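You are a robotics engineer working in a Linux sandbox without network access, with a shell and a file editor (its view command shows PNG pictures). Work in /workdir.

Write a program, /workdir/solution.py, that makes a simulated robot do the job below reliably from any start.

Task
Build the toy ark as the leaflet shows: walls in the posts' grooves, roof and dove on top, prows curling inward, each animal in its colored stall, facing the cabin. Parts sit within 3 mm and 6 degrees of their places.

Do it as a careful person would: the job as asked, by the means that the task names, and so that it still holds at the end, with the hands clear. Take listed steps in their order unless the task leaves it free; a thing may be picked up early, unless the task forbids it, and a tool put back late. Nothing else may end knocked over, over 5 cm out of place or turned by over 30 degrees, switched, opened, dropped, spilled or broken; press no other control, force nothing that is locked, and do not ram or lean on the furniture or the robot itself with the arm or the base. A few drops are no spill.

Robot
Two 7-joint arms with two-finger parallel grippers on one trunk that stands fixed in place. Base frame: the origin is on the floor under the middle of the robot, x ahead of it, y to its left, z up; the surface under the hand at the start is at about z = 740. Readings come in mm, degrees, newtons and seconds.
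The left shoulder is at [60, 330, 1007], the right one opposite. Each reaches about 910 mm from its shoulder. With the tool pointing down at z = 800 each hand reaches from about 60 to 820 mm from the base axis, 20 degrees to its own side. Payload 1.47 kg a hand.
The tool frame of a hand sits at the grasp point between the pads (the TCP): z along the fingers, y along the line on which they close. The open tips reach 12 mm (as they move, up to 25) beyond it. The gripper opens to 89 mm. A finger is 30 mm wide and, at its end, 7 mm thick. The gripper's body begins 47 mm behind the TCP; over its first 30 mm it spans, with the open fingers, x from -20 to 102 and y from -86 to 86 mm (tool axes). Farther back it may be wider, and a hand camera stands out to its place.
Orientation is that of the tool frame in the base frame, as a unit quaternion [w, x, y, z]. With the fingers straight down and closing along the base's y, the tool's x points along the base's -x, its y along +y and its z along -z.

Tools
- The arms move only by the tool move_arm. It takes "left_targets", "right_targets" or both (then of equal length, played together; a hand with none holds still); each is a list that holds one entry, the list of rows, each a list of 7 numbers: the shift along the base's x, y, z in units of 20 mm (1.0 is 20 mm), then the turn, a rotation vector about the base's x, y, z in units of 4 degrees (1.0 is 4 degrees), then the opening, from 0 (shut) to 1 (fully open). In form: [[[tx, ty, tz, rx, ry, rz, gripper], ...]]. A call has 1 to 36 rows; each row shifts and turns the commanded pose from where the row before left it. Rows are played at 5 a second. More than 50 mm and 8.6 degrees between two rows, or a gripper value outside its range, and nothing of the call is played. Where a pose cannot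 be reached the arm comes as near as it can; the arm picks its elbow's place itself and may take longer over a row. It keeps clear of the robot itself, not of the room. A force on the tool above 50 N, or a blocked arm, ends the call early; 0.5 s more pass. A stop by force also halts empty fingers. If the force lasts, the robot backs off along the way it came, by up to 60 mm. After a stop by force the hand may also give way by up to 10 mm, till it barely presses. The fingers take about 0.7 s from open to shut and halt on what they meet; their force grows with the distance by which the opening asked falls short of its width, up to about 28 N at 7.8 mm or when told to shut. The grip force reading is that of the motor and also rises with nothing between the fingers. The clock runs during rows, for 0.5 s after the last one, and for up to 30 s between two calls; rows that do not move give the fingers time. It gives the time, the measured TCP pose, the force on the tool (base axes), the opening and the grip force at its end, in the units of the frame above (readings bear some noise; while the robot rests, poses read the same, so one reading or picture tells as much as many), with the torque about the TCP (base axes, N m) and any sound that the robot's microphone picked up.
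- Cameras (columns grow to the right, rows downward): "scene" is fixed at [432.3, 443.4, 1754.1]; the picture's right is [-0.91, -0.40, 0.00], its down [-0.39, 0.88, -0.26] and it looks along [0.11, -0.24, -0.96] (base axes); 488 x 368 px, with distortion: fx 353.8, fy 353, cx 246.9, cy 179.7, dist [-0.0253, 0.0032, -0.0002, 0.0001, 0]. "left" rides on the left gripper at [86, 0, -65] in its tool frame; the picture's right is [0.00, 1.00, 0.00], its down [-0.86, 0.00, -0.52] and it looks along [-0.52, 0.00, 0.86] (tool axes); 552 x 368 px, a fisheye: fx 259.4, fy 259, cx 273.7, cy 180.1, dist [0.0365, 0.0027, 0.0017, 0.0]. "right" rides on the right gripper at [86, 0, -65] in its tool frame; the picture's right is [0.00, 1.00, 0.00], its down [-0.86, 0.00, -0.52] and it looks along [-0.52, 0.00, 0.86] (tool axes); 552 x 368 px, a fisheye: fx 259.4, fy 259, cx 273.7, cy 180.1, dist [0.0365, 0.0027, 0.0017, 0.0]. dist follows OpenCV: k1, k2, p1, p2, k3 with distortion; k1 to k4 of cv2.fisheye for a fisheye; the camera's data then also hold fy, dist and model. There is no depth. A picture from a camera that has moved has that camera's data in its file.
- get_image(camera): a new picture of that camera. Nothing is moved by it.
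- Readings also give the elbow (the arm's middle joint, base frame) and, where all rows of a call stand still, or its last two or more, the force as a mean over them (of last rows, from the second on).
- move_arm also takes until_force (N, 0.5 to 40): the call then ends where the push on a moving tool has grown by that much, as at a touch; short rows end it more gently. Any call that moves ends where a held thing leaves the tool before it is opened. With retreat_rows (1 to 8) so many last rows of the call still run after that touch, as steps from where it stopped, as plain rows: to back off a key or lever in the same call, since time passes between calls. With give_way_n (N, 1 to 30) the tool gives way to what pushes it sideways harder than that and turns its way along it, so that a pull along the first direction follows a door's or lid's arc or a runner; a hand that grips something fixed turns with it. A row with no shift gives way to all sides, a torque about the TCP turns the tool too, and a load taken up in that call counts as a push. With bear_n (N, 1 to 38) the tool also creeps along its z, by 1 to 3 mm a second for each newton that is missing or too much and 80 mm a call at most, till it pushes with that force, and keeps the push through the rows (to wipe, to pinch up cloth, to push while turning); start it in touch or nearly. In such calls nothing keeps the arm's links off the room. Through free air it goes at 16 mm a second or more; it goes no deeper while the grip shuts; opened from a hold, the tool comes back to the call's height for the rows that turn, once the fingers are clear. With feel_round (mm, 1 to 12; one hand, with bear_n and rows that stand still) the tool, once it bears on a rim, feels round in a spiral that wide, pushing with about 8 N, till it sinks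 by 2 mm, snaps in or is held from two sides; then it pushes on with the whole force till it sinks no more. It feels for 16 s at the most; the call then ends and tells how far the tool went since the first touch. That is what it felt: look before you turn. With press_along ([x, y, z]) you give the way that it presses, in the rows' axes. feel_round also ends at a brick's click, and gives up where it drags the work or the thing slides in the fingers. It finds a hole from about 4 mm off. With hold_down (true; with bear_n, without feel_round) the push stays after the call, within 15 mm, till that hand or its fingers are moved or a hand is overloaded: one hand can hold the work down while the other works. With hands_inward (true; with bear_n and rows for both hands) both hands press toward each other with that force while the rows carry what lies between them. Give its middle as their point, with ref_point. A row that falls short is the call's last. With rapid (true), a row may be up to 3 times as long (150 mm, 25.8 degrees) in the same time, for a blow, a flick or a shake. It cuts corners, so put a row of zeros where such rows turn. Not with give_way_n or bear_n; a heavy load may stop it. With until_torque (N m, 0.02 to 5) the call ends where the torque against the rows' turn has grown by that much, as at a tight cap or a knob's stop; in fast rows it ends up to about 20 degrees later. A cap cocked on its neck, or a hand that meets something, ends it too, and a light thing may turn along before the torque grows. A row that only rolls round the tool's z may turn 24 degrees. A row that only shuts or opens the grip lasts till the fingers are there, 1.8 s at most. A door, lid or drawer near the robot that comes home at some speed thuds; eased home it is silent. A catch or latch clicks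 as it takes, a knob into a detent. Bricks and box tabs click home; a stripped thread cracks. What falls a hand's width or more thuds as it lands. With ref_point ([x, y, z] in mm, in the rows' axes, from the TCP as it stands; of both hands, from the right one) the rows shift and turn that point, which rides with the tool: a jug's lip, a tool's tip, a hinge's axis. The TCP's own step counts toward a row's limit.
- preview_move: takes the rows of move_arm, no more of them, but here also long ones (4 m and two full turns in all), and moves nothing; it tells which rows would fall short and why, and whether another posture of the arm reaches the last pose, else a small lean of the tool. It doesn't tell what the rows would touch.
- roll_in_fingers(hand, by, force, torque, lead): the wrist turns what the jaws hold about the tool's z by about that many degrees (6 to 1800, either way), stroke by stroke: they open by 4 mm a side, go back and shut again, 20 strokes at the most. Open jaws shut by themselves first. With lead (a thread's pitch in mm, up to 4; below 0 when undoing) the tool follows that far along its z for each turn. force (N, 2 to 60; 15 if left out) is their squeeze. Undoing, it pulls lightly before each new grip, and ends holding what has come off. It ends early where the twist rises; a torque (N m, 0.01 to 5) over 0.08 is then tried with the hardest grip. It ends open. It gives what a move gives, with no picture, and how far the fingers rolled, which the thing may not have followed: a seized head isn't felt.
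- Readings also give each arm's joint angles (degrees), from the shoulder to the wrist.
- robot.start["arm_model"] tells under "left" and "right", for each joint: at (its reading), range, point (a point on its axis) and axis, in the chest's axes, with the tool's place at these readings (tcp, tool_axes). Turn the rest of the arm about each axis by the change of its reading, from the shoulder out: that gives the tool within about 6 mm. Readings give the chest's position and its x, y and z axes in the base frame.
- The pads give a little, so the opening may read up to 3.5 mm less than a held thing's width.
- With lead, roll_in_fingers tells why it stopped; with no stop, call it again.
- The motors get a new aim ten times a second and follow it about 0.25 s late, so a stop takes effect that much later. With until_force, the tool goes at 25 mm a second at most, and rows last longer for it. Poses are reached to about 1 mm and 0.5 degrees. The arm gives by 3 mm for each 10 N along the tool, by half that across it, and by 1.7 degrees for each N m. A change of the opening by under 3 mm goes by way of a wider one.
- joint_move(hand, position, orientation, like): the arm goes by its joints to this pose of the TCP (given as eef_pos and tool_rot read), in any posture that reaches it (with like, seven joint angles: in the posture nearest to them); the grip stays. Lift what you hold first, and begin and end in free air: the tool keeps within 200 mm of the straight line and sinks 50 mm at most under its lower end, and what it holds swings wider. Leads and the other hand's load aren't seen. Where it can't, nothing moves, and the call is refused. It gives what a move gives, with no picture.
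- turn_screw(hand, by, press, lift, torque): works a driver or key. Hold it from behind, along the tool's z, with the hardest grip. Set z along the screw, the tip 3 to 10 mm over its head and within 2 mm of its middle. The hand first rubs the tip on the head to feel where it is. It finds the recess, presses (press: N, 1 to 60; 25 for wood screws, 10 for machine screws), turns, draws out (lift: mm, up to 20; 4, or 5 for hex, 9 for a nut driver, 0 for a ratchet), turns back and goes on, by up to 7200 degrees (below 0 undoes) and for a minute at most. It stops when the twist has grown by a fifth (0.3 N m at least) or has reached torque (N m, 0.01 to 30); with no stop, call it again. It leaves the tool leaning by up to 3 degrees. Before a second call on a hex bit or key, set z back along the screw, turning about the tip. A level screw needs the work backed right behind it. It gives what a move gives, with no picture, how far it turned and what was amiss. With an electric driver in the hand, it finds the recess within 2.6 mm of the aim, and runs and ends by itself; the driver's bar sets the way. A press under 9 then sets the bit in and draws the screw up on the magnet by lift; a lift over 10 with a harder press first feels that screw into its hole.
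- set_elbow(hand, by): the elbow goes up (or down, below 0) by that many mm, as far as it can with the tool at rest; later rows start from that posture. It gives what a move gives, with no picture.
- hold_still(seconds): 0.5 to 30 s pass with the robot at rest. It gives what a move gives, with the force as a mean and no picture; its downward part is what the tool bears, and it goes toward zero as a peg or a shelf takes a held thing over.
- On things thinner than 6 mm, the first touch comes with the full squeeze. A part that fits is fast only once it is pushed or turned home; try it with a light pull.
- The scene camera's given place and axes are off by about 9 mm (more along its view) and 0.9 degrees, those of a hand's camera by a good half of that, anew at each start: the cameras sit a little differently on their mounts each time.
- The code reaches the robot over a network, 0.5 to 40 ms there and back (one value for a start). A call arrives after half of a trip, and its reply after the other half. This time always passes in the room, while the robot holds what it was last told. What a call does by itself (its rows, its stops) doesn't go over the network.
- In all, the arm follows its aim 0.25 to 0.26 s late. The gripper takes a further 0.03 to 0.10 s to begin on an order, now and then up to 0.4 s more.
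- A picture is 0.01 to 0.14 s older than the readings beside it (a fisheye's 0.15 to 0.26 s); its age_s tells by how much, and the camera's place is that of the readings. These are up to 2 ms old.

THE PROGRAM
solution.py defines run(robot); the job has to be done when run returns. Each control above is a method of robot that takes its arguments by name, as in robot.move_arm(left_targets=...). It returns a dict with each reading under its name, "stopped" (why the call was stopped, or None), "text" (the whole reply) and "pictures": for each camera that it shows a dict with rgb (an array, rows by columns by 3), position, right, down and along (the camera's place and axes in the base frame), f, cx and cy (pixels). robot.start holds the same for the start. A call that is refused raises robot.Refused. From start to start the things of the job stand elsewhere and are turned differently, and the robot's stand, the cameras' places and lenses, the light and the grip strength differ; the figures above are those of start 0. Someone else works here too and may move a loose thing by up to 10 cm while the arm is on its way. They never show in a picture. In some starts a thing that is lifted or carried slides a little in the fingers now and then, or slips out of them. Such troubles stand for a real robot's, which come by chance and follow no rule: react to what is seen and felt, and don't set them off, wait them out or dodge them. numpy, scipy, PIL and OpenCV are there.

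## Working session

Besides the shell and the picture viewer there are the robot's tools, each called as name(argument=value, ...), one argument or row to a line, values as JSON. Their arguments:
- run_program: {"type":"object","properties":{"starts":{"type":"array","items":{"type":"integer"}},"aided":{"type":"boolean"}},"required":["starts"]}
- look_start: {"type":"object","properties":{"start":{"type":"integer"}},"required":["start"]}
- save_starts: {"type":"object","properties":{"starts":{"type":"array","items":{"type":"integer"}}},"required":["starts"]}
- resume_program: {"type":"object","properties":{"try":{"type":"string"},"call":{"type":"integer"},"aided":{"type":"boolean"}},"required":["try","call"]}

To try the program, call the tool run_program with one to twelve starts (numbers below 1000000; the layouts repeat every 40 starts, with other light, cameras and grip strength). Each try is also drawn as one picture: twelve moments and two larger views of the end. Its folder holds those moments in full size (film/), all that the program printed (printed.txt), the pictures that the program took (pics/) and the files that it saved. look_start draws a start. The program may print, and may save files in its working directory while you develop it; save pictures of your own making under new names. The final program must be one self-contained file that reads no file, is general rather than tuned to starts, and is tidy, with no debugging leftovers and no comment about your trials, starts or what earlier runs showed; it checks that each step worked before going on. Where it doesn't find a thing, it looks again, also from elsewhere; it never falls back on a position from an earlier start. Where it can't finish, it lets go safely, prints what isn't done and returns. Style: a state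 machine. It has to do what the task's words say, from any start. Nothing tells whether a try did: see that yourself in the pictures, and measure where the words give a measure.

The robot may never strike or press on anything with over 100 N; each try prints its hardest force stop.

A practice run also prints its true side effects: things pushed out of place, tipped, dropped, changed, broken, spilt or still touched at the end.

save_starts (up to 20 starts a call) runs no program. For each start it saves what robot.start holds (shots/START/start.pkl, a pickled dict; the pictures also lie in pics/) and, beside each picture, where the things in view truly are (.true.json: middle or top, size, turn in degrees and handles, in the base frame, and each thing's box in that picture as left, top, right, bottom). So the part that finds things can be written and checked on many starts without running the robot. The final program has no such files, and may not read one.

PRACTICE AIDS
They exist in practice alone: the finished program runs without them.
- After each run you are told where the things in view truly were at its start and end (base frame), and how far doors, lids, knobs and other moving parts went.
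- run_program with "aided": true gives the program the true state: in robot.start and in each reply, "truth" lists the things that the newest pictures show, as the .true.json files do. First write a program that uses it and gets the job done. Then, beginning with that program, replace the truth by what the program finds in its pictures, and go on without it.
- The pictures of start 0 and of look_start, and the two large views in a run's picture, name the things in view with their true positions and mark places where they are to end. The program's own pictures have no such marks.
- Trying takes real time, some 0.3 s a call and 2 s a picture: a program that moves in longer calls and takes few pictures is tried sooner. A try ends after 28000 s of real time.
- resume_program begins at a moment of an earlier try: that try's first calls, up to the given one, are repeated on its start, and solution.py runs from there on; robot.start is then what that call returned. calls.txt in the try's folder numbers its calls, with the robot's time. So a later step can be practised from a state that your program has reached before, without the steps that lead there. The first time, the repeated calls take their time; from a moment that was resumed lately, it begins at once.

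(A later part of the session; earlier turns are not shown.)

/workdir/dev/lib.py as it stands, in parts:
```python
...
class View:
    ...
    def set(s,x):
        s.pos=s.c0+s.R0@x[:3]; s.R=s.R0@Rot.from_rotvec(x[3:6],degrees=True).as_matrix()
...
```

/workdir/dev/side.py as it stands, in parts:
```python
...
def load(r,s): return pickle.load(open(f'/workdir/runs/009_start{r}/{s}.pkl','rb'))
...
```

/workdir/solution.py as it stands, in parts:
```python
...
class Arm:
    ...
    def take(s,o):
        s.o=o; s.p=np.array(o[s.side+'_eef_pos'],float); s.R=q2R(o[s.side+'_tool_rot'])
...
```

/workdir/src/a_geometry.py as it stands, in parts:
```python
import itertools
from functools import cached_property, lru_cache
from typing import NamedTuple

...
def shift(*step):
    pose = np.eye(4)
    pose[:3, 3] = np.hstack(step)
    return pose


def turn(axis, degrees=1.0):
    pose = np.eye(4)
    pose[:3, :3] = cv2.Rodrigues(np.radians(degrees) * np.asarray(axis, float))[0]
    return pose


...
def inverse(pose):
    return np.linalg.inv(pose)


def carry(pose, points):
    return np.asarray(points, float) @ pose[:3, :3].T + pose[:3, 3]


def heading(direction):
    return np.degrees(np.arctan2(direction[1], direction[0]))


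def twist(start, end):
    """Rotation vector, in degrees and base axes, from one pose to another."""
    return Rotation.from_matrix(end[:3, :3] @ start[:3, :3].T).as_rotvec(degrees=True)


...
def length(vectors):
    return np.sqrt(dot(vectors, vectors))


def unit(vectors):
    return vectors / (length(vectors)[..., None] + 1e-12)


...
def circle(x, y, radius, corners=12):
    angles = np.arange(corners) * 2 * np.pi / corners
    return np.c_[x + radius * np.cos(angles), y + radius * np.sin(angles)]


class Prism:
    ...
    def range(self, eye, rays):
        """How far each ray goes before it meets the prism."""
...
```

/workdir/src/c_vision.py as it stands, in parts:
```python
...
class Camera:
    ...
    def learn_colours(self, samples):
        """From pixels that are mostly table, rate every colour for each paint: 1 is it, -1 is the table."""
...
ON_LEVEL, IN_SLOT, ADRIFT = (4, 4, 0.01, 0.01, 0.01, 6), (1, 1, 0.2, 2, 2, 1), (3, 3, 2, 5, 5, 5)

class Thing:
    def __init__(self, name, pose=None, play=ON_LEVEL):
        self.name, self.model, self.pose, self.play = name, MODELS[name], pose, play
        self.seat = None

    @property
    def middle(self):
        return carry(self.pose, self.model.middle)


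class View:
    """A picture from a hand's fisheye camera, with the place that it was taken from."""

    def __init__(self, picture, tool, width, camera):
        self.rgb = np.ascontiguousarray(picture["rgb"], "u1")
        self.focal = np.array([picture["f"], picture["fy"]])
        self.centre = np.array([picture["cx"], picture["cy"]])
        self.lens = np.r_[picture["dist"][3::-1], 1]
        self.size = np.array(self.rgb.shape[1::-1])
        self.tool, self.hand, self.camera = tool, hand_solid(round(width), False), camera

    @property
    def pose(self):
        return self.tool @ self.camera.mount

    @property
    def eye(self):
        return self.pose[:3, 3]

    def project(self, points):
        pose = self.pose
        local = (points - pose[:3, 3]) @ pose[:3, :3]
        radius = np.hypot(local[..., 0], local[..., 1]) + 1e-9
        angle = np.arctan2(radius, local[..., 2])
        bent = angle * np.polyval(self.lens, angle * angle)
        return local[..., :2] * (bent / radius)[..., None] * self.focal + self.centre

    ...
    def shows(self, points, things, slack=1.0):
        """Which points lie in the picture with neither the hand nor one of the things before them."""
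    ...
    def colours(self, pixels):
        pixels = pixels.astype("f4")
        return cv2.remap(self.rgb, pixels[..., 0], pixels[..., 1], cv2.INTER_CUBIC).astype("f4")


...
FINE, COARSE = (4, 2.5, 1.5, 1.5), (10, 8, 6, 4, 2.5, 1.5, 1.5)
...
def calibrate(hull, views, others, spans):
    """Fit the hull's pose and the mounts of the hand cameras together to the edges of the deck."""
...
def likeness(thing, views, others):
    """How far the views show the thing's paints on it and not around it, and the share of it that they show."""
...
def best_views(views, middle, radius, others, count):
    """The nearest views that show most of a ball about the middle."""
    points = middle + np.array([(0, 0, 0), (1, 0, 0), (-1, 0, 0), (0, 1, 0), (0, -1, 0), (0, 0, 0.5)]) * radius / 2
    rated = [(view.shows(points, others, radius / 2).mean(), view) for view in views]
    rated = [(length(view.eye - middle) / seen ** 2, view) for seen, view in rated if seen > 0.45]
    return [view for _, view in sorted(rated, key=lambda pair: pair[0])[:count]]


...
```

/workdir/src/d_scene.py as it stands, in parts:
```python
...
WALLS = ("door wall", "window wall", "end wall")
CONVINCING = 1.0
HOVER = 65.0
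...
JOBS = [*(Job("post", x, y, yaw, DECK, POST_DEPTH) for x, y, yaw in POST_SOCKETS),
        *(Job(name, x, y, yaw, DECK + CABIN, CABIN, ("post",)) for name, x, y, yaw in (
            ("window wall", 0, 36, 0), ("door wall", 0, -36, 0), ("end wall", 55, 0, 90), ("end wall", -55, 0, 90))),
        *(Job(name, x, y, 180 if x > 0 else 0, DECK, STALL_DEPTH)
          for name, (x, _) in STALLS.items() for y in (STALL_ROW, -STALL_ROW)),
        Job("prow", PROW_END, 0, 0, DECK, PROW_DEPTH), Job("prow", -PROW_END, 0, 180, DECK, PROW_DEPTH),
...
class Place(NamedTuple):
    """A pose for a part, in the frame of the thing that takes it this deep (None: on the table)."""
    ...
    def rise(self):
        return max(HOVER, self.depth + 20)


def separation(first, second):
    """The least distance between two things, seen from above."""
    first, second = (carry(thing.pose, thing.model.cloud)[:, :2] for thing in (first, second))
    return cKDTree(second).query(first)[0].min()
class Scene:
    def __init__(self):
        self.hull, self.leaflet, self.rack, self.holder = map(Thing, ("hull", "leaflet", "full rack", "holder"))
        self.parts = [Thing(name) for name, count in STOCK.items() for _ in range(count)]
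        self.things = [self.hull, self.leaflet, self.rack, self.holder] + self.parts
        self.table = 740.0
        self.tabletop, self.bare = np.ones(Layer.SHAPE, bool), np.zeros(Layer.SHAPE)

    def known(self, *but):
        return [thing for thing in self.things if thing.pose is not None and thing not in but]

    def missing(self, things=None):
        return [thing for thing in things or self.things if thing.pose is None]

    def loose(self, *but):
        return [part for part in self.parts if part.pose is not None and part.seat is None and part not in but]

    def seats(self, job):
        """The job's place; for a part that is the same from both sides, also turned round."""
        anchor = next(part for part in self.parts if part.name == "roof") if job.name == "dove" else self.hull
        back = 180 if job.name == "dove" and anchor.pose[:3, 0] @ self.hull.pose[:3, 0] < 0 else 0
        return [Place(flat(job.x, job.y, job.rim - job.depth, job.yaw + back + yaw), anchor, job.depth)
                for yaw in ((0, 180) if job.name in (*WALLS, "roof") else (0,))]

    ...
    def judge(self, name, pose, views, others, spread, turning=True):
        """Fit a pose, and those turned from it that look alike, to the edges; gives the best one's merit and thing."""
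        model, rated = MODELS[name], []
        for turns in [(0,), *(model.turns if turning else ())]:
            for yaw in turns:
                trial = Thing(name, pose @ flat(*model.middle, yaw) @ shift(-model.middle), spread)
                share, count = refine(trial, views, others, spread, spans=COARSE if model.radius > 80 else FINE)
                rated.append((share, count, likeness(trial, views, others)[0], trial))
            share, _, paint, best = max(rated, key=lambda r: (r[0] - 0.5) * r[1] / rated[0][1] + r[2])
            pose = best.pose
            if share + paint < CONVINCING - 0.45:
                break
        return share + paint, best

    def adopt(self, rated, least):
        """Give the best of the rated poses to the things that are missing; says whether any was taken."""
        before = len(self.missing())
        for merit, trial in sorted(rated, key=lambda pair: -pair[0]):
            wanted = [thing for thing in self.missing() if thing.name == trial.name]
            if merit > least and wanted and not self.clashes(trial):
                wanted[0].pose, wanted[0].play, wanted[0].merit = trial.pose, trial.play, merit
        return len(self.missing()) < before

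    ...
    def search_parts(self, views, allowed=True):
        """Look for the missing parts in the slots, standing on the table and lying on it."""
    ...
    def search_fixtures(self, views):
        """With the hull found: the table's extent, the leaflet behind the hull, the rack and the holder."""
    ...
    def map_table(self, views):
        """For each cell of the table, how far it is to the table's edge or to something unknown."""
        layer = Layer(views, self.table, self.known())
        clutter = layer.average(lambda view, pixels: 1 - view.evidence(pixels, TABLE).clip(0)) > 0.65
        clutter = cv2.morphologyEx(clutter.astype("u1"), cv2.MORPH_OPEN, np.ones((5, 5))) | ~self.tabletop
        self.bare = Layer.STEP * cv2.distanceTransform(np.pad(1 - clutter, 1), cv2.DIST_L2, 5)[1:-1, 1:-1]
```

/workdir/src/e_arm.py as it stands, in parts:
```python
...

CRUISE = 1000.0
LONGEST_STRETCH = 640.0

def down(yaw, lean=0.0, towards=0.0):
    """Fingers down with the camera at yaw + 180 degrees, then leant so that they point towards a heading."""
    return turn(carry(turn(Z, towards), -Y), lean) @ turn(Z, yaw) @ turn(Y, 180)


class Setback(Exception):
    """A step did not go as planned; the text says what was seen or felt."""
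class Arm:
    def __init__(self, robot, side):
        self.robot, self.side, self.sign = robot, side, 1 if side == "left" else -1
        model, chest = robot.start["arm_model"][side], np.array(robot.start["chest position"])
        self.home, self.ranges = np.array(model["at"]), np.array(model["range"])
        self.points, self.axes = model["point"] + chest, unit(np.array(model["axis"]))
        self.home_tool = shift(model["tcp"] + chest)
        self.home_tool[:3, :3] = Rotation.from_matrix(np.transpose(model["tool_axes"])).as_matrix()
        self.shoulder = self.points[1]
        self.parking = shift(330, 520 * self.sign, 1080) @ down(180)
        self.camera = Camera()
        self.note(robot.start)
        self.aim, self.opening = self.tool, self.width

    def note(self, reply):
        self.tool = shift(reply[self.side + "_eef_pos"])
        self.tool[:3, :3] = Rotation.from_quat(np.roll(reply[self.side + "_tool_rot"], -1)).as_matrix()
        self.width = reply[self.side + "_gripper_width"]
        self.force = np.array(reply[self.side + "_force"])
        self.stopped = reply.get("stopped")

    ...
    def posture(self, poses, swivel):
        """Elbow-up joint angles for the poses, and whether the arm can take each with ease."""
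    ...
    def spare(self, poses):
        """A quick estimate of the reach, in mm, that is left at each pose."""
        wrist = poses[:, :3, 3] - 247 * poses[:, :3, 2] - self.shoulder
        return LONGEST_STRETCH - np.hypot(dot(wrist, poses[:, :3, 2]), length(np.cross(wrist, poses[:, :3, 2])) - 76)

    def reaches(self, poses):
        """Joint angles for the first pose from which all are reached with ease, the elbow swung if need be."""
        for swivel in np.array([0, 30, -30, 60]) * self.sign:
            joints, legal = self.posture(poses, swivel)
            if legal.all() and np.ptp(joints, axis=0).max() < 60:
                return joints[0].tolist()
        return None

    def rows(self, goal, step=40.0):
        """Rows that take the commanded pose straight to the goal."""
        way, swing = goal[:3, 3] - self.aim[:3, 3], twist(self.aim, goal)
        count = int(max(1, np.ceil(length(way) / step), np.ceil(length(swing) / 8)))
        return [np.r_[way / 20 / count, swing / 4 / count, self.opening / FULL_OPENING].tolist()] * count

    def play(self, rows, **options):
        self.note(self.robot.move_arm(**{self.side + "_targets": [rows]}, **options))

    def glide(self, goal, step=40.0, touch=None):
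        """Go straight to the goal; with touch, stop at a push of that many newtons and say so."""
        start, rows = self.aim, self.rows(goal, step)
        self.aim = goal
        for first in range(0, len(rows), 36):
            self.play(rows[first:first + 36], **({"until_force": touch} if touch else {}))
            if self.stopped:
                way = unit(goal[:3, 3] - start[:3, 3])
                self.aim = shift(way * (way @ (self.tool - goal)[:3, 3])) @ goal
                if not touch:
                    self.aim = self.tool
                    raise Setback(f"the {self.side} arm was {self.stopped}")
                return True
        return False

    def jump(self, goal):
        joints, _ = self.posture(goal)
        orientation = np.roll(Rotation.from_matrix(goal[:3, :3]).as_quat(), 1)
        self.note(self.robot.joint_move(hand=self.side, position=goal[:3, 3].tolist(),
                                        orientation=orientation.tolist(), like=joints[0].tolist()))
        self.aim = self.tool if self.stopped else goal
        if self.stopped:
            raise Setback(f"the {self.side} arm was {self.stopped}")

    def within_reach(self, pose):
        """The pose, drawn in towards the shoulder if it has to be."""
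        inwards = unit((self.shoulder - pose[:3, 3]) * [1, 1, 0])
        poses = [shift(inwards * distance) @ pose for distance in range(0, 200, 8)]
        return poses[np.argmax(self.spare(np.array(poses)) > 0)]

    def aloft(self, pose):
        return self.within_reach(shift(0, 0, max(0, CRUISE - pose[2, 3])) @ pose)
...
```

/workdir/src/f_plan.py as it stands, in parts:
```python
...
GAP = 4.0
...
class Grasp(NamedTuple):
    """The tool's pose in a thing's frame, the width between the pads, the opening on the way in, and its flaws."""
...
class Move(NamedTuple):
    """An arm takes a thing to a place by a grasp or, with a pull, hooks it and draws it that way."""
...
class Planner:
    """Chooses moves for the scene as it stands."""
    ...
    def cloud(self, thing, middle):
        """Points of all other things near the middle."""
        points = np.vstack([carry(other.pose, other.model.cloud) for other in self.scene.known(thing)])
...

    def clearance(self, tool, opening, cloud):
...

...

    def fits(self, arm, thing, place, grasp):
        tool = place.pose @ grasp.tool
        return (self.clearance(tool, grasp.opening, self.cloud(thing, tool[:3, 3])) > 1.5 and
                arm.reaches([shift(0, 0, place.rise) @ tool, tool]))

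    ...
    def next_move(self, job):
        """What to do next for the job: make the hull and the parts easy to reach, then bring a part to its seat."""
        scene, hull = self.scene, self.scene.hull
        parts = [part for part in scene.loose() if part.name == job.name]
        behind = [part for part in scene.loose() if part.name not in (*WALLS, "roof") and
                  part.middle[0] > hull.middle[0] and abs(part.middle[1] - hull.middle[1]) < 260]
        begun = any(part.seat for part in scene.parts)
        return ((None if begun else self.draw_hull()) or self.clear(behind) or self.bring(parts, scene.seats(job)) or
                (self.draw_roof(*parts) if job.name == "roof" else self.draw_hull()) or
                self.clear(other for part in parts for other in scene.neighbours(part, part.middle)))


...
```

```bash
cd /workdir; python - <<'EOF'
import re
def sub(fn,a,b):
    s=open(fn).read(); assert s.count(a)==1,(fn,a,s.count(a)); open(fn,'w').write(s.replace(a,b))
sub('src/a_geometry.py','import itertools\nfrom functools','import itertools\nfrom collections import Counter\nfrom functools')
sub('src/c_vision.py','''class Thing:
    def __init__(self, name, pose=None, play=ON_LEVEL):
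        self.name, self.model, self.pose, self.play = name, MODELS[name], pose, play
        self.seat = None

''','''class Thing:
    """Its pose is None while it is missing; with an anchor (a hand, the hull, the roof) it rides along with that."""

    def __init__(self, name, pose=None, play=ON_LEVEL):
        self.name, self.model, self.offset, self.play = name, MODELS[name], pose, play
        self.anchor = self.job = self.last_seen = None

    @property
    def pose(self):
        if self.anchor is None:
            return self.offset
        return None if self.anchor.pose is None else self.anchor.pose @ self.offset

    @pose.setter
    def pose(self, pose):
        self.offset = inverse(self.anchor.pose) @ pose if self.anchor else pose

    def attach(self, anchor):
        pose, self.anchor = self.pose, anchor
        self.pose = pose

    def lose(self):
        self.last_seen = self.middle
        self.offset = self.anchor = self.job = None

''')
sub('src/d_scene.py','''        return [thing for thing in things or self.things if thing.pose is None]

    def loose(self, *but):
        return [part for part in self.parts if part.pose is not None and part.seat is None and part not in but]
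''','''        return [thing for thing in things or self.things if thing.offset is None]

    def loose(self, *but):
        return [part for part in self.known(*but) if part in self.parts and part.anchor is None]

    def top(self):
        """The height above which nothing on the table is in the way."""
        standing = [thing for thing in self.known(self.leaflet) if not isinstance(thing.anchor, Arm)]
        return max([self.table + 100] + [carry(thing.pose, thing.model.corners)[:, 2].max() for thing in standing])

    def open_jobs(self):
        return [job for job in JOBS if not any(part.job is job for part in self.parts)]

    def ready_jobs(self):
        waiting = {job.name for job in self.open_jobs()}
        return [job for job in self.open_jobs() if not waiting & set(job.needs)]

    def settle(self):
        """Count each part that sits in a seat of its kind, and no other, as doing that job."""
        for part in self.parts:
            if part.pose is not None and not isinstance(part.anchor, Arm):
                part.job, seats = None, [(job, seat) for job in self.open_jobs() + [part.job] if job and
                                         job.name == part.name for seat in self.seats(job)]
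                part.job, seat = next((pair for pair in seats if pair[1].holds(part)), (None, None))
                part.attach(seat and seat.anchor)
''')
sub('src/d_scene.py','''        return max(HOVER, self.depth + 20)
''','''        return max(HOVER, self.depth + 20)

    def holds(self, part, millimetres=3.0, degrees=6.0):
        return (length(carry(self.pose, part.model.middle) - part.middle) < millimetres and
                length(twist(self.pose, part.pose)) < degrees)
''')
sub('src/d_scene.py','''if job.name == "dove" else self.hull
''','''if job.name == "dove" else self.hull
        if anchor.pose is None:
            return []
''')
sub('src/d_scene.py','''        model, rated = MODELS[name], []
        for turns in''','''        model, rated = MODELS[name], []
        close = min(length(view.eye - carry(pose, model.middle)) for view in views) < 2.2 * 100
        for turns in''')
sub('src/d_scene.py','spans=COARSE if model.radius > 80 else FINE','spans=COARSE if close or model.radius > 80 else FINE')
sub('src/d_scene.py','''    def adopt(self''','''    def confirm(self, thing, views, turning=False):
        """Whether the views leave the thing near its pose, which they then improve."""
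        others = self.known(thing)
        if likeness(thing, views, others)[1] < 0.2:
            return True
        merit, trial = self.judge(thing.name, thing.pose, views, others, thing.play, turning)
        if merit > CONVINCING - 0.3:
            thing.pose = trial.pose
        return merit > CONVINCING - 0.3

    def notice_gaps(self, view):
        """Give up the poses of nearby things where the view shows bare table instead."""
        for thing in self.loose():
            if length(thing.middle - view.eye) < 330:
                score, share = likeness(thing, [view], self.known(thing))
                if score < -0.25 and share > 0.5:
                    thing.lose()

    def adopt(self''')
sub('src/f_plan.py','begun = any(part.seat for part in scene.parts)','begun = any(part.job for part in scene.parts)')
sub('src/f_plan.py','''    def fits(self, arm, thing, place, grasp):
        tool = place.pose @ grasp.tool
        return (self.clearance(tool, grasp.opening, self.cloud(thing, tool[:3, 3])) > 1.5 and''','''    def fits(self, arm, thing, place, grasp, room=1.5):
        tool = place.pose @ grasp.tool
        return (self.clearance(tool, grasp.opening, self.cloud(thing, tool[:3, 3])) > room and''')
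s=open('src/e_arm.py').read()
i=s.index('    def rows(self'); 
s=s[:i]+'''    def rows(self, goal, step=40.0):
        """Rows that take the commanded pose straight to the goal."""
        way, swing = goal[:3, 3] - self.aim[:3, 3], twist(self.aim, goal)
        count = int(max(1, np.ceil(length(way) / step), np.ceil(length(swing) / 8)))
        return [np.r_[way / 20 / count, swing / 4 / count, self.opening / FULL_OPENING].tolist()] * count

    def play(self, rows, **options):
        self.note(self.robot.move_arm(**{self.side + "_targets": [rows]}, **options))

    def glide(self, goal, step=40.0, touch=None):
        """Go straight to the goal; with touch, stop at a push of that many newtons and say so."""
        start, rows = self.aim, self.rows(goal, step)
        self.aim = goal
        for first in range(0, len(rows), 36):
            self.play(rows[first:first + 36], **({"until_force": touch} if touch else {}))
            if self.stopped:
                way = unit(goal[:3, 3] - start[:3, 3])
                self.aim = shift(way * (way @ (self.pose - goal)[:3, 3])) @ goal
                if not touch:
                    raise Setback(f"the {self.side} arm was {self.stopped}")
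                return True
        return False

    def edge(self, goal, touch=6.0):
        """Go to the goal with care, through what ought to be free air."""
        if self.glide(goal, 5, touch):
            raise Setback(f"the {self.side} arm was {self.stopped}")

    def steer(self, hold, target, gain, step=5.0, touch=2.5):
        """Take a held part to the target's height, making up for a share of its measured error on the way."""
        now, pivot = self.pose @ hold, (self.aim @ hold)[:3, 3]
        way, swing = (target - now)[:3, 3] * [gain, gain, 1], gain * twist(now, target)
        return self.glide(shift(pivot + way) @ turn(swing) @ shift(-pivot) @ self.aim, step, touch)

    def rub(self, radius, push):
        """Go round a small circle while bearing down."""
        steps = np.diff(np.vstack([(0, 0), circle(0, 0, radius, 8), (radius, 0), (0, 0)]), axis=0)
        self.play([[x / 20, y / 20, 0, 0, 0, 0, self.opening / FULL_OPENING] for x, y in steps.tolist()],
                  bear_n=push, press_along=[0, 0, -1])
        self.aim = shift(0, 0, self.pose[2, 3] - 0.3 * push - self.aim[2, 3]) @ self.aim

    def jump(self, goal, *then):
        """Go to the goal by the joints, in a posture that also suits the poses that follow."""
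        joints = self.reaches([goal, *then]) or self.reaches([goal]) or self.posture(goal, 0)[0][0].tolist()
        orientation = np.roll(Rotation.from_matrix(goal[:3, :3]).as_quat(), 1)
        self.note(self.robot.joint_move(hand=self.side, position=goal[:3, 3].tolist(),
                                        orientation=orientation.tolist(), like=joints))
        self.aim = self.pose if self.stopped else goal
        if self.stopped:
            raise Setback(f"the {self.side} arm was {self.stopped}")

    def within_reach(self, pose):
        """The pose, drawn in towards the shoulder if it has to be."""
        inwards = unit((self.shoulder - pose[:3, 3]) * [1, 1, 0])
        poses = [shift(inwards * distance) @ pose for distance in range(0, 400, 8)]
        return poses[np.argmax(self.spare(np.array(poses)) > -1)]

    def aloft(self, pose, height):
        return self.within_reach(shift(0, 0, max(0, height - pose[2, 3])) @ pose)

    def travel(self, goal, height, *then):
        """Rise to the height, cross over and come down to the goal."""
        if self.aim[2, 3] < height - 5:
            self.glide(self.aloft(self.aim, height))
        self.jump(self.aloft(goal, height), goal, *then)
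        if length((self.aim - goal)[:3, 3]) > 1:
            self.edge(goal)

    def grip(self, opening):
        self.opening = float(np.clip(opening, 0, FULL_OPENING))
        self.play(self.rows(self.aim))

    def rest(self):
        self.note(self.robot.hold_still(seconds=0.5))

    def look(self):
        self.rest()
        picture = self.robot.get_image(camera=self.side)["pictures"][self.side]
        return View(picture, self.pose, self.width, self.camera)
'''
s=s.replace('CRUISE = 1000.0\n','').replace('self.tool','self.pose').replace('np.array([0, 30, -30, 60]) * self.sign','(0, 30, -30, 60)')
open('src/e_arm.py','w').write(s)
EOF
cat > src/g_build.py <<'EOF'

# ------------------------------------------------------------------ the job

SWEEP = [(500, 400, 980, 180, 15), (640, 380, 980, 180, 35), (560, 330, 960, -90, 0), (430, 170, 960, -45, 0),
         (520, 60, 980, 90, 0), (620, 80, 980, 180, 35)]
DECK_VIEWS = [(90, 180, 0, 145), (130, -90, 0, 145), (20, 90, 0, 145), (60, 180, 30, 160)]
SEARCHES, MOVES_PER_JOB, LOOKS_PER_MOVE, SETBACKS = 3, 9, 4, 40


class Builder:
    """The state machine: each state acts, checks what came of it and returns the next state."""

    def __init__(self, robot):
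        self.robot, self.scene = robot, Scene()
        self.arms = [Arm(robot, side) for side in ("left", "right")]
        self.move = self.origin = None
        self.views, self.sought, self.moves = [], [], Counter()
        self.searches = self.looks = self.setbacks = self.inspections = 0

    def run(self):
        state = self.survey
        while state:
            state = self.step(state)

    def step(self, state):
        try:
            return state()
        except (Setback, self.robot.Refused) as trouble:
            print(f"{state.__name__}: {trouble}")
            self.setbacks += 1
            return None if self.setbacks > SETBACKS + 3 else self.finish if self.setbacks > SETBACKS else self.recover

    # -------------------------------------------------------------- helpers

    def held(self):
        return next((part for part in self.scene.parts if part.anchor in self.arms), None)

    def go(self, arm, goal, *then):
        """Take one arm to the goal, above everything, with the other one out of its way."""
        for mover, pose in [(other, other.parking) for other in self.arms if other is not arm] + [(arm, goal)]:
            part = self.held()
            hang = length(carry(part.offset, part.model.corners)).max() if part and part.anchor is mover else 0
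            if length((mover.aim - pose)[:3, 3]) > 1 or length(twist(mover.aim, pose)) > 1:
                mover.travel(pose, self.scene.top() + 35 + max(hang, 35), *(then if mover is arm else ()))

    def tour(self, arm, poses):
        """Pictures from those of the poses that the arm can take."""
        views = []
        for pose in poses:
            pose = arm.aloft(pose, self.scene.top() + (130 if self.held() else 40))
            if arm.reaches([pose]):
                self.go(arm, pose)
                views.append(arm.look())
        return views

    def sweep(self, arms):
        """Pictures of the whole table, from other places with each search."""
        back, swing = 25 * self.searches, 20 * self.searches
        return [view for arm in arms for view in self.tour(arm, [
            shift(x - back, y * arm.sign, z) @ down((yaw + swing) * arm.sign, lean) for x, y, z, yaw, lean in SWEEP])]

    def circle_round(self, arm, point):
        """Pictures of a spot from three sides."""
        return self.tour(arm, [shift(point[:2], self.scene.table + 200) @ down(yaw * arm.sign, lean)
                               for yaw, lean in ((-80, 0), (180, 15), (80, 0))])

    def watch(self, arm, thing, turning=False):
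        """Look from where the arm is, and insist that the thing is still in its place."""
        view = arm.look()
        if not self.scene.confirm(thing, [view], turning):
            thing.lose()
        self.scene.notice_gaps(view)
        if thing.pose is None:
            raise Setback(f"the {thing.name} is not seen where it was")
        return view

    # -------------------------------------------------------------- finding things

    def survey(self):
        """Find the hull, adjust both cameras on its deck, and find everything else."""
        scene, hull = self.scene, self.scene.hull
        far = self.sweep(self.arms)
        table = np.array([(x, y, scene.table) for x in range(470, 800, 6) for y in range(-330, 330, 6)])
        for arm in self.arms:
            shown = [(view, table[view.shows(table, []) & (length(table - view.eye) < 450)])
                     for view in far if view.camera is arm.camera]
            arm.camera.learn_colours(np.vstack([view.colours(view.project(points)[None])[0] for view, points in shown]))
        scene.search([hull], far, DECK, 0.6)
        if hull.pose is None:
            self.searches += 1
            return self.survey if self.searches < SEARCHES else self.finish
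        calibrate(hull, far, [], (10, 7, 4))
        views = far + [view for arm in self.arms[::-1] for view in self.tour(arm, [
            shift(hull.pose[:2, 3] + (0, side * arm.sign), scene.table + height) @ down(yaw * arm.sign, lean)
            for side, yaw, lean, height in DECK_VIEWS])]
        calibrate(hull, views, [], COARSE)
        scene.table = hull.pose[2, 3]
        scene.search_fixtures(views)
        scene.search_parts(views)
        scene.map_table(views)
        self.views = views
        return self.choose

    def search(self):
        """Look for what is missing: first around where it was last seen, then all over the table."""
        scene, part = self.scene, self.held()
        arms = [part.anchor] if part else self.arms
        spots = [thing.last_seen for thing in scene.missing() if thing.last_seen is not None]
        if spots and not self.searches:
            self.views = self.circle_round(min(arms, key=lambda arm: length(arm.shoulder - spots[0])), spots[0])
        else:
            self.views = self.views[-20:] + self.sweep(arms)
        self.searches += 1
        scene.search([scene.hull], self.views, DECK, 0.6)
        if scene.hull.pose is not None:
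            if scene.missing([scene.leaflet, scene.rack, scene.holder]) and len(self.views) > 3:
                scene.search_fixtures(self.views)
            scene.search_parts(self.views)
        self.sought = scene.missing()
        return self.choose

    def inspect(self):
        """Look the work over from all sides; a part that does not sit right is taken up again."""
        scene = self.scene
        self.inspections += 1
        views = [view for arm in self.arms
                 for view in self.circle_round(arm, scene.hull.middle + 110 * arm.sign * Y)]
        if not scene.confirm(scene.hull, views):
            scene.hull.lose()
            return self.choose
        for part in scene.parts:
            near = best_views(views, part.middle, part.model.radius, scene.known(part), 4) if part.job else []
            if near and not scene.confirm(part, near, part.name in STALLS):
                part.lose()
        before = len(scene.open_jobs())
        scene.settle()
        return self.choose if scene.missing(scene.parts) or len(scene.open_jobs()) > before else self.finish

    # -------------------------------------------------------------- moving things

    def choose(self):
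        """Decide on the next move: for the first open job, in the leaflet's order, that can be done."""
        scene, planner = self.scene, Planner(self.scene, self.arms)
        if any(thing not in self.sought for thing in scene.missing()):
            self.sought, self.searches = scene.missing(), 0
        if scene.missing([scene.hull, *scene.parts]) and self.searches < SEARCHES:
            return self.search
        if scene.hull.pose is None:
            return self.finish
        scene.settle()
        if self.held():
            return self.replan
        for job in scene.ready_jobs():
            self.move = planner.next_move(job) if self.moves[job] < MOVES_PER_JOB else None
            if self.move:
                self.moves[job] += 1
                self.looks = 0
                return self.approach
        return self.inspect if self.inspections < SEARCHES else self.finish

    def approach(self):
        """Hover above the thing and make sure of its pose."""
        _, thing, arm, grasp, _, pull = self.move
        expected = Place(thing.pose)
        self.go(arm, shift(HOVER * Z) @ thing.pose @ grasp.tool, thing.pose @ grasp.tool)
        arm.grip(grasp.opening)
        self.watch(arm, thing, thing.name == "post")
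        if self.scene.missing() != self.sought and any(part not in self.sought for part in self.scene.missing()):
            return self.choose
        if not expected.holds(thing, 5, 10):
            return self.choose
        return self.pick if pull is None else self.drag

    def drag(self):
        _, thing, arm, grasp, _, pull = self.move
        hook = thing.pose @ grasp.tool
        arm.edge(shift(12 * Z) @ hook)
        if arm.steer(np.eye(4), hook, 1, 2, 3):
            if arm.pose[2, 3] > hook[2, 3] + 4:
                raise Setback(f"the finger did not get behind the edge of the {thing.name}")
            arm.glide(shift(2 * Z) @ arm.aim)
        arm.glide(shift(pull) @ arm.aim, 5, 12)
        arm.glide(shift(-3 * unit(pull)) @ arm.aim)
        arm.glide(arm.within_reach(shift(HOVER * Z) @ arm.aim))
        thing.lose()
        return self.choose

    def pick(self):
        _, part, arm, grasp, _, _ = self.move
        tool = part.pose @ grasp.tool
        arm.edge(shift(30 * Z) @ tool, 4)
        if arm.steer(np.eye(4), tool, 0.7, 5, 4):
            raise Setback(f"the hand met something on its way down to the {part.name}")
        arm.grip(0)
        if abs(arm.width + 1 - grasp.width) > (2.5 if grasp.square else 8):
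            raise Setback(f"the fingers closed to {arm.width:.0f} mm on the {part.name}, not {grasp.width:.0f}")
        error = inverse(tool) @ arm.pose
        self.origin = Place(part.pose, cost=1.0)
        part.anchor = arm
        part.offset = inverse(grasp.tool @ shift(error[:3, 3] * (X + Z)) @ turn(twist(np.eye(4), error) * Y))
        arm.edge(shift(HOVER * Z) @ arm.aim, 10)
        return self.transport

    def transport(self):
        _, part, arm, _, place, _ = self.move
        tool = place.pose @ inverse(part.offset)
        self.go(arm, shift(place.rise * Z) @ tool, tool)
        return self.align

    def align(self):
        """Above the place: see how the part lies in the fingers now, and where the place is."""
        _, part, arm, grasp, place, _ = self.move
        self.looks += 1
        view = self.watch(arm, place.anchor) if place.anchor in self.scene.parts + [self.scene.hull] else arm.look()
        if arm.width < 2.5:
            raise Setback(f"the {part.name} has left the fingers")
        trial = Thing(part.name, part.pose)
        share, _ = refine(trial, [view], [], (3, 0.1, 3, 0.2, 6, 0.2), arm.pose, COARSE)
        if share > 0.4 and not Place(part.pose).holds(trial, 1.5, 3):
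            part.pose = trial.pose
        held = grasp._replace(tool=inverse(part.offset))
        if place is not self.origin and not Planner(self.scene, self.arms).fits(arm, part, place, held, 0):
            return self.replan
        return self.insert

    def replan(self):
        """With a part in the hand: go on to its place if that still can be done, or else set it down."""
        _, part, arm, grasp, place, _ = self.move
        planner, held = Planner(self.scene, self.arms), grasp._replace(tool=inverse(part.offset))
        if self.looks >= LOOKS_PER_MOVE or not planner.fits(arm, part, place, held, 0):
            stops = sorted(planner.stops(part, ()), key=lambda stop: stop.cost)
            place = next((stop for stop in stops if planner.fits(arm, part, stop, held)), self.origin)
            self.move, self.looks = self.move._replace(place=place), 0
        return self.transport

    def insert(self):
        """Lower the part; where it meets a rim, feel for the opening."""
        _, part, arm, _, place, _ = self.move
        rim = shift(place.depth * Z) @ place.pose

        def sunk():
            if arm.width < 2.5:
                raise Setback(f"the {part.name} has left the fingers")
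            return rim[2, 3] - part.pose[2, 3]

        if arm.steer(part.offset, shift(12 * Z) @ rim, 1, touch=4):
            raise Setback(f"the {part.name} met something above its place")
        for attempt in range(8 if part.name in WALLS else 3):
            miss = 0.3 * np.sqrt(attempt * self.looks) * turn(Z, 137.5 * attempt + 90 * self.looks)[:3, 0]
            arm.steer(part.offset, shift(miss + 5 * Z) @ rim, 1)
            arm.steer(part.offset, shift(miss + 2.5 * Z) @ rim, 0.5)
            arm.glide(shift(-7 * Z) @ arm.aim, 1.5, 2.5)
            for radius in () if part.name in WALLS or not place.depth else (1.0, 1.6, 2.2):
                if sunk() < 2.5:
                    arm.rub(radius, 2.5)
            if sunk() > min(2.5, place.depth - 2.5):
                break
            arm.glide(shift(6 * Z) @ arm.aim)
        else:
            arm.glide(shift((place.rise - place.depth - 6) * Z) @ arm.aim)
            return self.align if self.looks < LOOKS_PER_MOVE else self.replan
        for _ in range(4):
            if sunk() < place.depth - 1:
                arm.glide(shift((sunk() - place.depth - 2) * Z) @ arm.aim, 3, 3)
            if sunk() < place.depth - 1:
                arm.rub(0.6, 5)
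        return self.release

    def release(self):
        _, part, arm, grasp, place, _ = self.move
        part.attach(None)
        if place.holds(part):
            part.pose = place.pose
        part.play = IN_SLOT if place.anchor else ON_LEVEL
        arm.grip(grasp.opening)
        arm.edge(arm.within_reach(shift(HOVER * Z) @ arm.aim))
        self.watch(arm, part)
        return self.choose

    # -------------------------------------------------------------- trouble, and the end

    def recover(self):
        """See what the hands hold, and back them away."""
        for arm in self.arms:
            arm.rest()
            arm.aim, part = arm.pose, self.held()
            if part and part.anchor is arm and arm.width < 2.5:
                part.lose()
            if not arm.opening and not (self.held() and part.anchor is arm):
                arm.grip(arm.width + 2 * GAP)
            if arm.pose[2, 3] < self.scene.top() + 30:
                arm.glide(arm.within_reach(shift(HOVER * Z) @ arm.aim), 5, 15)
        return self.choose if self.scene.hull.last_seen is not None or self.views else self.survey

    def finish(self):
        part = self.held()
        if part:
            arm, tool = part.anchor, self.origin.pose @ inverse(part.offset)
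            self.go(arm, shift(HOVER * Z) @ tool, tool)
            arm.glide(shift(-2 * Z) @ tool, 3, 3)
            part.attach(None)
            arm.grip(arm.width + 2 * GAP)
        self.go(self.arms[0], self.arms[0].parking)
        undone = Counter(job.name for job in self.scene.open_jobs())
        print("Not done: " + ", ".join(f"{count} x {name}" for name, count in undone.items()) if undone
              else "The ark is built.")


def run(robot):
    Builder(robot).run()
EOF
cat > dev/hook.py <<'EOF'

# ================================================================== dev hook
import os, pickle, time, sys, traceback
np.set_printoptions(precision=2, suppress=True, linewidth=200)
_LOG = open('log.txt', 'w', buffering=1)
_CLOCK = [0, 0]
def log(*a): print(f'[{_CLOCK[1]} {_CLOCK[0]:.0f}]', *a, file=_LOG)
def desc(t):
    T = t.pose
    return f"{t.name} lost" if T is None else f"{t.name} {T[:3,3].round(1)} yaw {heading(T[:3,0]):.1f} up {T[:3,2]}"
def dpose(A, B):
    D = inverse(A) @ B; return np.r_[D[:3, 3], twist(np.eye(4), D)]
class Spy:
    def __init__(s, r): s.r = r; s.start = r.start; s.Refused = r.Refused; s.truth = None
    def __getattr__(s, n):
        f = getattr(s.r, n)
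        def g(**k):
            _CLOCK[1] += 1
            o = f(**k); _CLOCK[0] = o.get('clock', _CLOCK[0])
            if n == 'get_image': s.truth = o.get('truth')
            if o.get('stopped') and not k.get('until_force'): log('STOP', n, o['stopped'])
            t = o.get('text', '')
            for line in t.splitlines():
                if any(w in line for w in ('sound', 'reach', 'short', 'left the', 'slip')): log('TEXT', n, line[:200])
            return o
        return g
_look = Arm.look
def look(self):
    v = _look(self); v.call = _CLOCK[1]; v.side = self.side; v.width = self.width
    pickle.dump(dict(rgb=cv2.imencode('.png', v.rgb)[1], f=v.focal, c=v.centre, lens=v.lens, tool=v.tool, w=self.width, side=self.side, state=_STATE[0], truth=self.robot.truth, snap=snapshot(_B[0])), open(f'v{v.call:04d}.pkl', 'wb'))
    return v
Arm.look = look
_STATE, _B = [''], [None]
def _ref(b, x): return None if x is None else ('arm', b.arms.index(x)) if isinstance(x, Arm) else ('thing', b.scene.things.index(x))
def _place(b, p): return p and (p.offset, _ref(b, p.anchor), p.depth, p.cost)
def snapshot(b):
    S, m = b.scene, b.move
    return dict(things=[(t.offset, _ref(b, t.anchor), t.job and JOBS.index(t.job), t.play, t.last_seen, t.model.name) for t in S.things], table=S.table,
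                arms=[(a.aim, a.opening, a.camera.mount, a.pose, a.width) for a in b.arms], move=m and (m.cost, _ref(b, m.thing), _ref(b, m.arm), tuple(m.grasp), _place(b, m.place), m.pull),
                origin=_place(b, b.origin), moves={JOBS.index(j): n for j, n in b.moves.items()}, sought=[_ref(b, t) for t in b.sought],
                plain={k: v for k, v in vars(b).items() if isinstance(v, (int, float, str))})
def restore(b, s):
    S = b.scene
    get = lambda r: None if r is None else (b.arms if r[0] == 'arm' else S.things)[r[1]]
    place = lambda p: p and Place(p[0], get(p[1]), p[2], p[3])
    for t, (o, a, j, play, last, mn) in zip(S.things, s['things']):
        t.offset, t.anchor, t.job, t.play, t.last_seen, t.model = o, get(a), None if j is None else JOBS[j], play, last, MODELS[mn]
    S.table = s['table']
    for a, (aim, op, mount, pose, w) in zip(b.arms, s['arms']): a.aim, a.opening, a.camera.mount, a.pose, a.width = aim, op, mount, pose, w
    m = s['move']; b.move = m and Move(m[0], get(m[1]), get(m[2]), Grasp(*m[3]), place(m[4]), m[5]); b.origin = place(s['origin'])
    b.moves = Counter({JOBS[j]: n for j, n in s['moves'].items()}); b.sought = [get(r) for r in s['sought']]; vars(b).update(s['plain'])
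_step = Builder.step
def step(self, state):
    name = _STATE[0] = state.__name__; t = time.process_time(); m = self.move
    pickle.dump((name, snapshot(self)), open(f's{_CLOCK[1]:04d}_{name}.pkl', 'wb'))
    if name == 'approach':
        lean = lambda P: round(np.degrees(np.arccos(-(P @ m.grasp.tool)[2, 2].clip(-1, 1))))
        log('=====', m.arm.side, desc(m.thing), f'cost {m.cost:.1f} lean {lean(m.thing.pose)}', 'PULL' if m.place is None else f'{lean(m.place.pose)} -> {m.place.pose[:3,3].round(0)} {"STOP" if m.place.cost else ""}', 'tool', m.grasp.tool[:3, 3].round(0))
    elif name not in ('choose', 'pick', 'transport', 'align', 'insert', 'release'): log('state', name)
    if name == 'release':
        log('  seated at', dpose(m.place.pose, m.thing.pose), 'F', m.arm.force)
    nxt = _step(self, state)
    if nxt == self.recover: log('SETBACK in', name, _TROUBLE[0])
    if name in ('survey', 'search') or not os.path.exists('static.pkl'):
        pickle.dump(dict(ev=[a.camera.evidence for a in self.arms], top=self.scene.tabletop, bare=self.scene.bare, start={k: v for k, v in self.robot.start.items() if k != 'pictures'}), open('static.pkl', 'wb'))
        log(name, f'cpu {time.process_time()-t:.0f}', 'missing', [x.name for x in self.scene.missing()])
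    if name == 'survey':
        for x in self.scene.known(): log('   ', desc(x), f'{getattr(x,"merit",0):.2f}')
        log([dpose(NOMINAL_MOUNT, a.camera.mount) for a in self.arms])
    if name == 'pick' and m.thing.anchor: log('  picked w', m.arm.width, 'dev', dpose(m.grasp.tool, inverse(m.thing.offset)))
    if DEV.get('until') and DEV['until'](self, nxt): return None
    return nxt
Builder.step = step
_TROUBLE = ['']
_si = Setback.__init__
def _init(self, *a): _TROUBLE[0] = a[0]; _si(self, *a)
Setback.__init__ = _init
_judge, _confirm = Scene.judge, Scene.confirm
def judge(self, *a, **k):
    r = _judge(self, *a, **k); self.lastmerit = r[0]; return r
def confirm(self, thing, views, *a, **k):
    p = thing.pose; self.lastmerit = -9; r = _confirm(self, thing, views, *a, **k)
    log('  confirm', _STATE[0], thing.name, r, f'{self.lastmerit:.2f}', dpose(p, thing.pose)); return r
Scene.judge, Scene.confirm = judge, confirm
_refine = refine
def refine(thing, views, others, spread, frame=None, spans=FINE):
    p = thing.pose; r = _refine(thing, views, others, spread, frame, spans)
    if frame is not None: log('  inhand', f'{r[0]:.2f} {r[1]}', dpose(np.eye(4), inverse(frame) @ thing.pose @ inverse(p) @ frame))
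    return r
def _traced(name):
    f = getattr(Arm, name)
    def g(self, *a, **k):
        r = f(self, *a, **k); b = _B[0]
        if _STATE[0] == 'insert' and (name == 'rub' or r or len(a) > 1 and a[1] in (1.5, 3)):
            m = b.move; log('     ', name, a[0] if name == 'rub' else r, dpose(shift(m.place.depth * Z) @ m.place.pose, m.thing.pose), self.force)
        return r
    setattr(Arm, name, g)
_traced('rub'); _traced('glide')
def run(robot):
    spy = Spy(robot); state = 'survey'
    if DEV.get('resume'):
        folder, call = DEV['resume']; folder = '/workdir/runs/' + folder
        st = pickle.load(open(folder + '/static.pkl', 'rb')); spy.start = {**st['start'], **{k: v for k, v in robot.start.items() if k.startswith(('left_', 'right_'))}}
    b = _B[0] = Builder(spy)
    if DEV.get('resume'):
        fn = max((f for f in os.listdir(folder) if f.startswith(f's{call:04d}_{DEV.get("state","")}')), key=lambda f: os.path.getmtime(folder + '/' + f))
        state, snap = pickle.load(open(folder + '/' + fn, 'rb')); restore(b, snap); _CLOCK[1] = call
        for a, e in zip(b.arms, st['ev']): a.camera.evidence = e
        b.scene.tabletop, b.scene.bare = st['top'], st['bare']
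    state = getattr(b, state)
    try:
        if DEV.get('first'): DEV['first'](b)
        while state: state = b.step(state)
        if DEV.get('last'): DEV['last'](b)
    except Exception:
        log(traceback.format_exc()); raise
    log('END', [j.name for j in b.scene.open_jobs()], f'cpu {time.process_time():.0f}')
EOF
cat > tools/build.py <<'EOF'
import sys,glob
src=''.join(open(f).read().rstrip('\n')+'\n\n' for f in sorted(glob.glob('/workdir/src/*.py'))).rstrip('\n')+'\n'
if sys.argv[1:2]!=['final']:
    src='import os\nos.environ["OMP_NUM_THREADS"]=os.environ["OPENBLAS_NUM_THREADS"]="1"\n'+src+open('/workdir/dev/hook.py').read()+'\nDEV={}\n'+(sys.argv[1] if len(sys.argv)>1 else '')+'\n'
compile(src,'solution.py','exec'); open('/workdir/solution.py','w').write(src); print(len(src.splitlines()),'lines')
EOF
python tools/build.py "
def leaf(b):
    a=b.arms[0]; L=b.scene.leaflet.pose
    for y in (-110,0,110):
        p=carry(L,(20,y,260)); pose=a.within_reach(shift(p-[120,0,0])@down(180,45))
        arm=a if y>=0 else b.arms[1]
        b.tour(arm,[shift(p-[100,0,0])@turn(Y,-75)@down(180)])
DEV['until']=lambda b,n: len(b.scene.open_jobs())<=11 and n==b.approach
"; cd /tmp && python -c "
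import sys; sys.path.insert(0,'/workdir'); import solution"
```

```text
1806 lines
```

```bash
cd /workdir; python - <<'EOF'
def sub(fn,a,b):
    s=open(fn).read(); assert s.count(a)==1,(fn,a,s.count(a)); open(fn,'w').write(s.replace(a,b))
sub('src/d_scene.py','''        return max([self.table + 100] + [carry(thing.pose, thing.model.corners)[:, 2].max() for thing in standing])
''','''        self.highest = max([self.highest] + [carry(thing.pose, thing.model.corners)[:, 2].max() for thing in standing])
        return self.highest
''')
sub('src/d_scene.py','''        self.table = 740.0
''','''        self.table, self.highest = 740.0, 840.0
''')
sub('src/g_build.py','if self.scene.missing() != self.sought and any(part','if any(part')
EOF
cat > tools/sub.py <<'EOF'
def sub(fn,a,b):
    fn='/workdir/src/'+[f for f in __import__('os').listdir('/workdir/src') if f.startswith(fn)][0] if len(fn)==1 else fn
    s=open(fn).read(); assert s.count(a)==1,(fn,a,s.count(a)); open(fn,'w').write(s.replace(a,b))
EOF
python tools/build.py "
def leaf(b,n):
    if _STATE[0]=='survey' and n==b.choose:
        _STATE[0]='leaf'; L=b.scene.leaflet.pose
        for y in (130,0,-130):
            arm=b.arms[0 if y>=0 else 1]; pose=L@shift(10,y,130)@down(0,45)
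            if arm.reaches([pose]):
                try: b.go(arm,pose); arm.look()
                except Setback as e: log(e)
    return len(b.scene.open_jobs())<=11 and n==b.approach
DEV['until']=leaf
"
```

```text
1810 lines
```

run_program(
  starts=[35,26],
  aided=true,
)

```text
start 35: the program ran to its end; ended at 883 s after 531 calls; force stops 0; side effects: none; picture: runs/019_start35/film.png
truly, at the start (base frame, mm): ark hull middle [664.0, -46.0, 767.0], turned -91.0 degrees; grooved post middle [492.0, 336.0, 783.0], turned -86.0 degrees; grooved post middle [471.0, 246.0, 783.0], turned 26.0 degrees; grooved post middle [544.0, 303.0, 783.0], turned -12.0 degrees; grooved post middle [544.0, 259.0, 783.0], turned 81.0 degrees; door wall middle [675.0, 246.0, 782.0], turned 0.0 degrees; window wall middle [675.0, 322.0, 782.0], turned 0.0 degrees; end wall middle [675.0, 284.0, 782.0], turned 0.0 degrees; end wall middle [675.0, 208.0, 782.0], turned 0.0 degrees; ark roof middle [783.0, -343.0, 765.0], turned -32.0 degrees; curled prow middle [487.0, -399.0, 781.0], turned -90.0 degrees; curled prow middle [603.0, -399.0, 781.0], turned -90.0 degrees; wooden dove middle [507.0, -283.0, 765.0], turned 74.0 degrees; wooden sheep middle [488.0, 157.0, 759.0], turned -12.0 degrees; wooden sheep middle [442.0, -411.0, 759.0], turned 166.0 degrees; wooden giraffe middle [457.0, 77.0, 780.0], turned -171.0 degrees
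truly, at the end (base frame, mm): ark hull middle [663.0, -46.0, 767.0], turned -92.0 degrees; grooved post middle [625.0, -99.0, 823.0], turned 178.0 degrees; grooved post middle [697.0, -102.0, 823.0], turned -93.0 degrees; grooved post middle [629.0, 10.0, 823.0], turned 87.0 degrees; grooved post middle [701.0, 8.0, 823.0], turned -2.0 degrees; door wall middle [627.0, -44.0, 830.0], turned -92.0 degrees; window wall middle [699.0, -47.0, 830.0], turned -92.0 degrees; end wall middle [661.0, -100.0, 830.0], turned -2.0 degrees; end wall middle [665.0, 9.0, 830.0], turned -2.0 degrees; ark roof middle [783.0, -343.0, 765.0], turned -32.0 degrees; curled prow middle [487.0, -399.0, 781.0], turned -90.0 degrees; curled prow middle [603.0, -399.0, 781.0], turned -90.0 degrees; wooden dove middle [507.0, -283.0, 765.0], turned 74.0 degrees; wooden sheep middle [488.0, 157.0, 759.0], turned -12.0 degrees; wooden sheep middle [442.0, -411.0, 759.0], turned 166.0 degrees; wooden giraffe middle [457.0, 77.0, 780.0], turned -171.0 degrees

start 26: the program ran to its end; ended at 488 s after 362 calls; force stops 0; side effects: ark wall front is still touched; picture: runs/019_start26/film.png
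truly, at the start (base frame, mm): ark hull middle [684.0, 38.0, 767.0], turned 84.0 degrees; grooved post middle [578.0, 398.0, 783.0], turned -63.0 degrees; grooved post middle [478.0, 391.0, 783.0], turned -7.0 degrees; grooved post middle [568.0, 444.0, 783.0], turned 5.0 degrees; grooved post middle [464.0, 282.0, 783.0], turned 65.0 degrees; door wall middle [675.0, 346.0, 782.0], turned 0.0 degrees; window wall middle [675.0, 422.0, 782.0], turned 0.0 degrees; end wall middle [675.0, 384.0, 782.0], turned 0.0 degrees; end wall middle [675.0, 308.0, 782.0], turned 0.0 degrees; ark roof middle [831.0, -304.0, 765.0], turned -74.0 degrees; curled prow middle [487.0, -299.0, 781.0], turned -90.0 degrees; curled prow middle [603.0, -299.0, 781.0], turned -90.0 degrees; wooden dove middle [551.0, -101.0, 765.0], turned -53.0 degrees; wooden sheep middle [804.0, 315.0, 759.0], turned -145.0 degrees; wooden sheep middle [476.0, -367.0, 759.0], turned -57.0 degrees; wooden giraffe middle [540.0, -43.0, 780.0], turned 123.0 degrees
truly, at the end (base frame, mm): ark hull middle [683.0, 37.0, 767.0], turned 85.0 degrees; grooved post middle [643.0, -14.0, 823.0], turned 175.0 degrees; grooved post middle [652.0, 95.0, 823.0], turned 85.0 degrees; grooved post middle [714.0, -21.0, 823.0], turned -95.0 degrees; grooved post middle [724.0, 89.0, 823.0], turned -5.0 degrees; door wall middle [676.0, 347.0, 969.0], turned 0.0 degrees; window wall middle [648.0, 39.0, 830.0], turned 85.0 degrees; end wall middle [675.0, 384.0, 782.0], turned 0.0 degrees; end wall middle [675.0, 308.0, 782.0], turned 0.0 degrees; ark roof middle [831.0, -304.0, 765.0], turned -74.0 degrees; curled prow middle [487.0, -299.0, 781.0], turned -90.0 degrees; curled prow middle [603.0, -299.0,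 781.0], turned -90.0 degrees; wooden dove middle [551.0, -101.0, 765.0], turned -53.0 degrees; wooden sheep middle [804.0, 315.0, 759.0], turned -145.0 degrees; wooden sheep middle [476.0, -367.0, 759.0], turned -57.0 degrees; wooden giraffe middle [540.0, -43.0, 780.0], turned 123.0 degrees
transport: it found no way there; nothing moved
transport: it found no way there; nothing moved
transport: it found no way there; nothing moved
transport: it found no way there; nothing moved
transport: it found no way there; nothing moved
transport: it found no way there; nothing moved
transport: it found no way there; nothing moved
transport: it found no way there; nothing moved
transport: it found no way there; nothing moved
transport: it found no way there; nothing moved
transport: it found no way there; nothing moved
transport: it found no way there; nothing moved
transport: it found no way there; nothing moved
transport: it found no way there; nothing moved
transport: it found no way there; nothing moved
transport: it found no way there; nothing moved
transport: it found no way there; nothing moved
transport: it found no way there; nothing moved
transport: it found no way there; nothing moved
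transport: it found no way there; nothing moved
transport: it found no way there; nothing moved
transport: it found no way there; nothing moved
transport: it found no way there; nothing moved
transport: it found no way there; nothing moved
transport: it found no way there; nothing moved
transport: it found no way there; nothing moved
transport: it found no way there; nothing moved
transport: it found no way there; nothing moved
transport: it found no way there; nothing moved
transport: it found no way there; nothing moved
transport: it found no way there; nothing moved
transport: it found no way there; nothing moved
transport: it found no way there; nothing moved
transport: it found no way there; nothing moved
transport: it found no way there; nothing moved
transport: it found no way there; nothing moved
transport: it found no way there; nothing moved
transport: it found no way there; nothing moved
transport: it found no way there; nothing moved
transport: it found no way there; nothing moved
transport: it found no way there; nothing moved
finish: it found no way there; nothing moved
finish: it found no way there; nothing moved
finish: it found no way there; nothing moved
```

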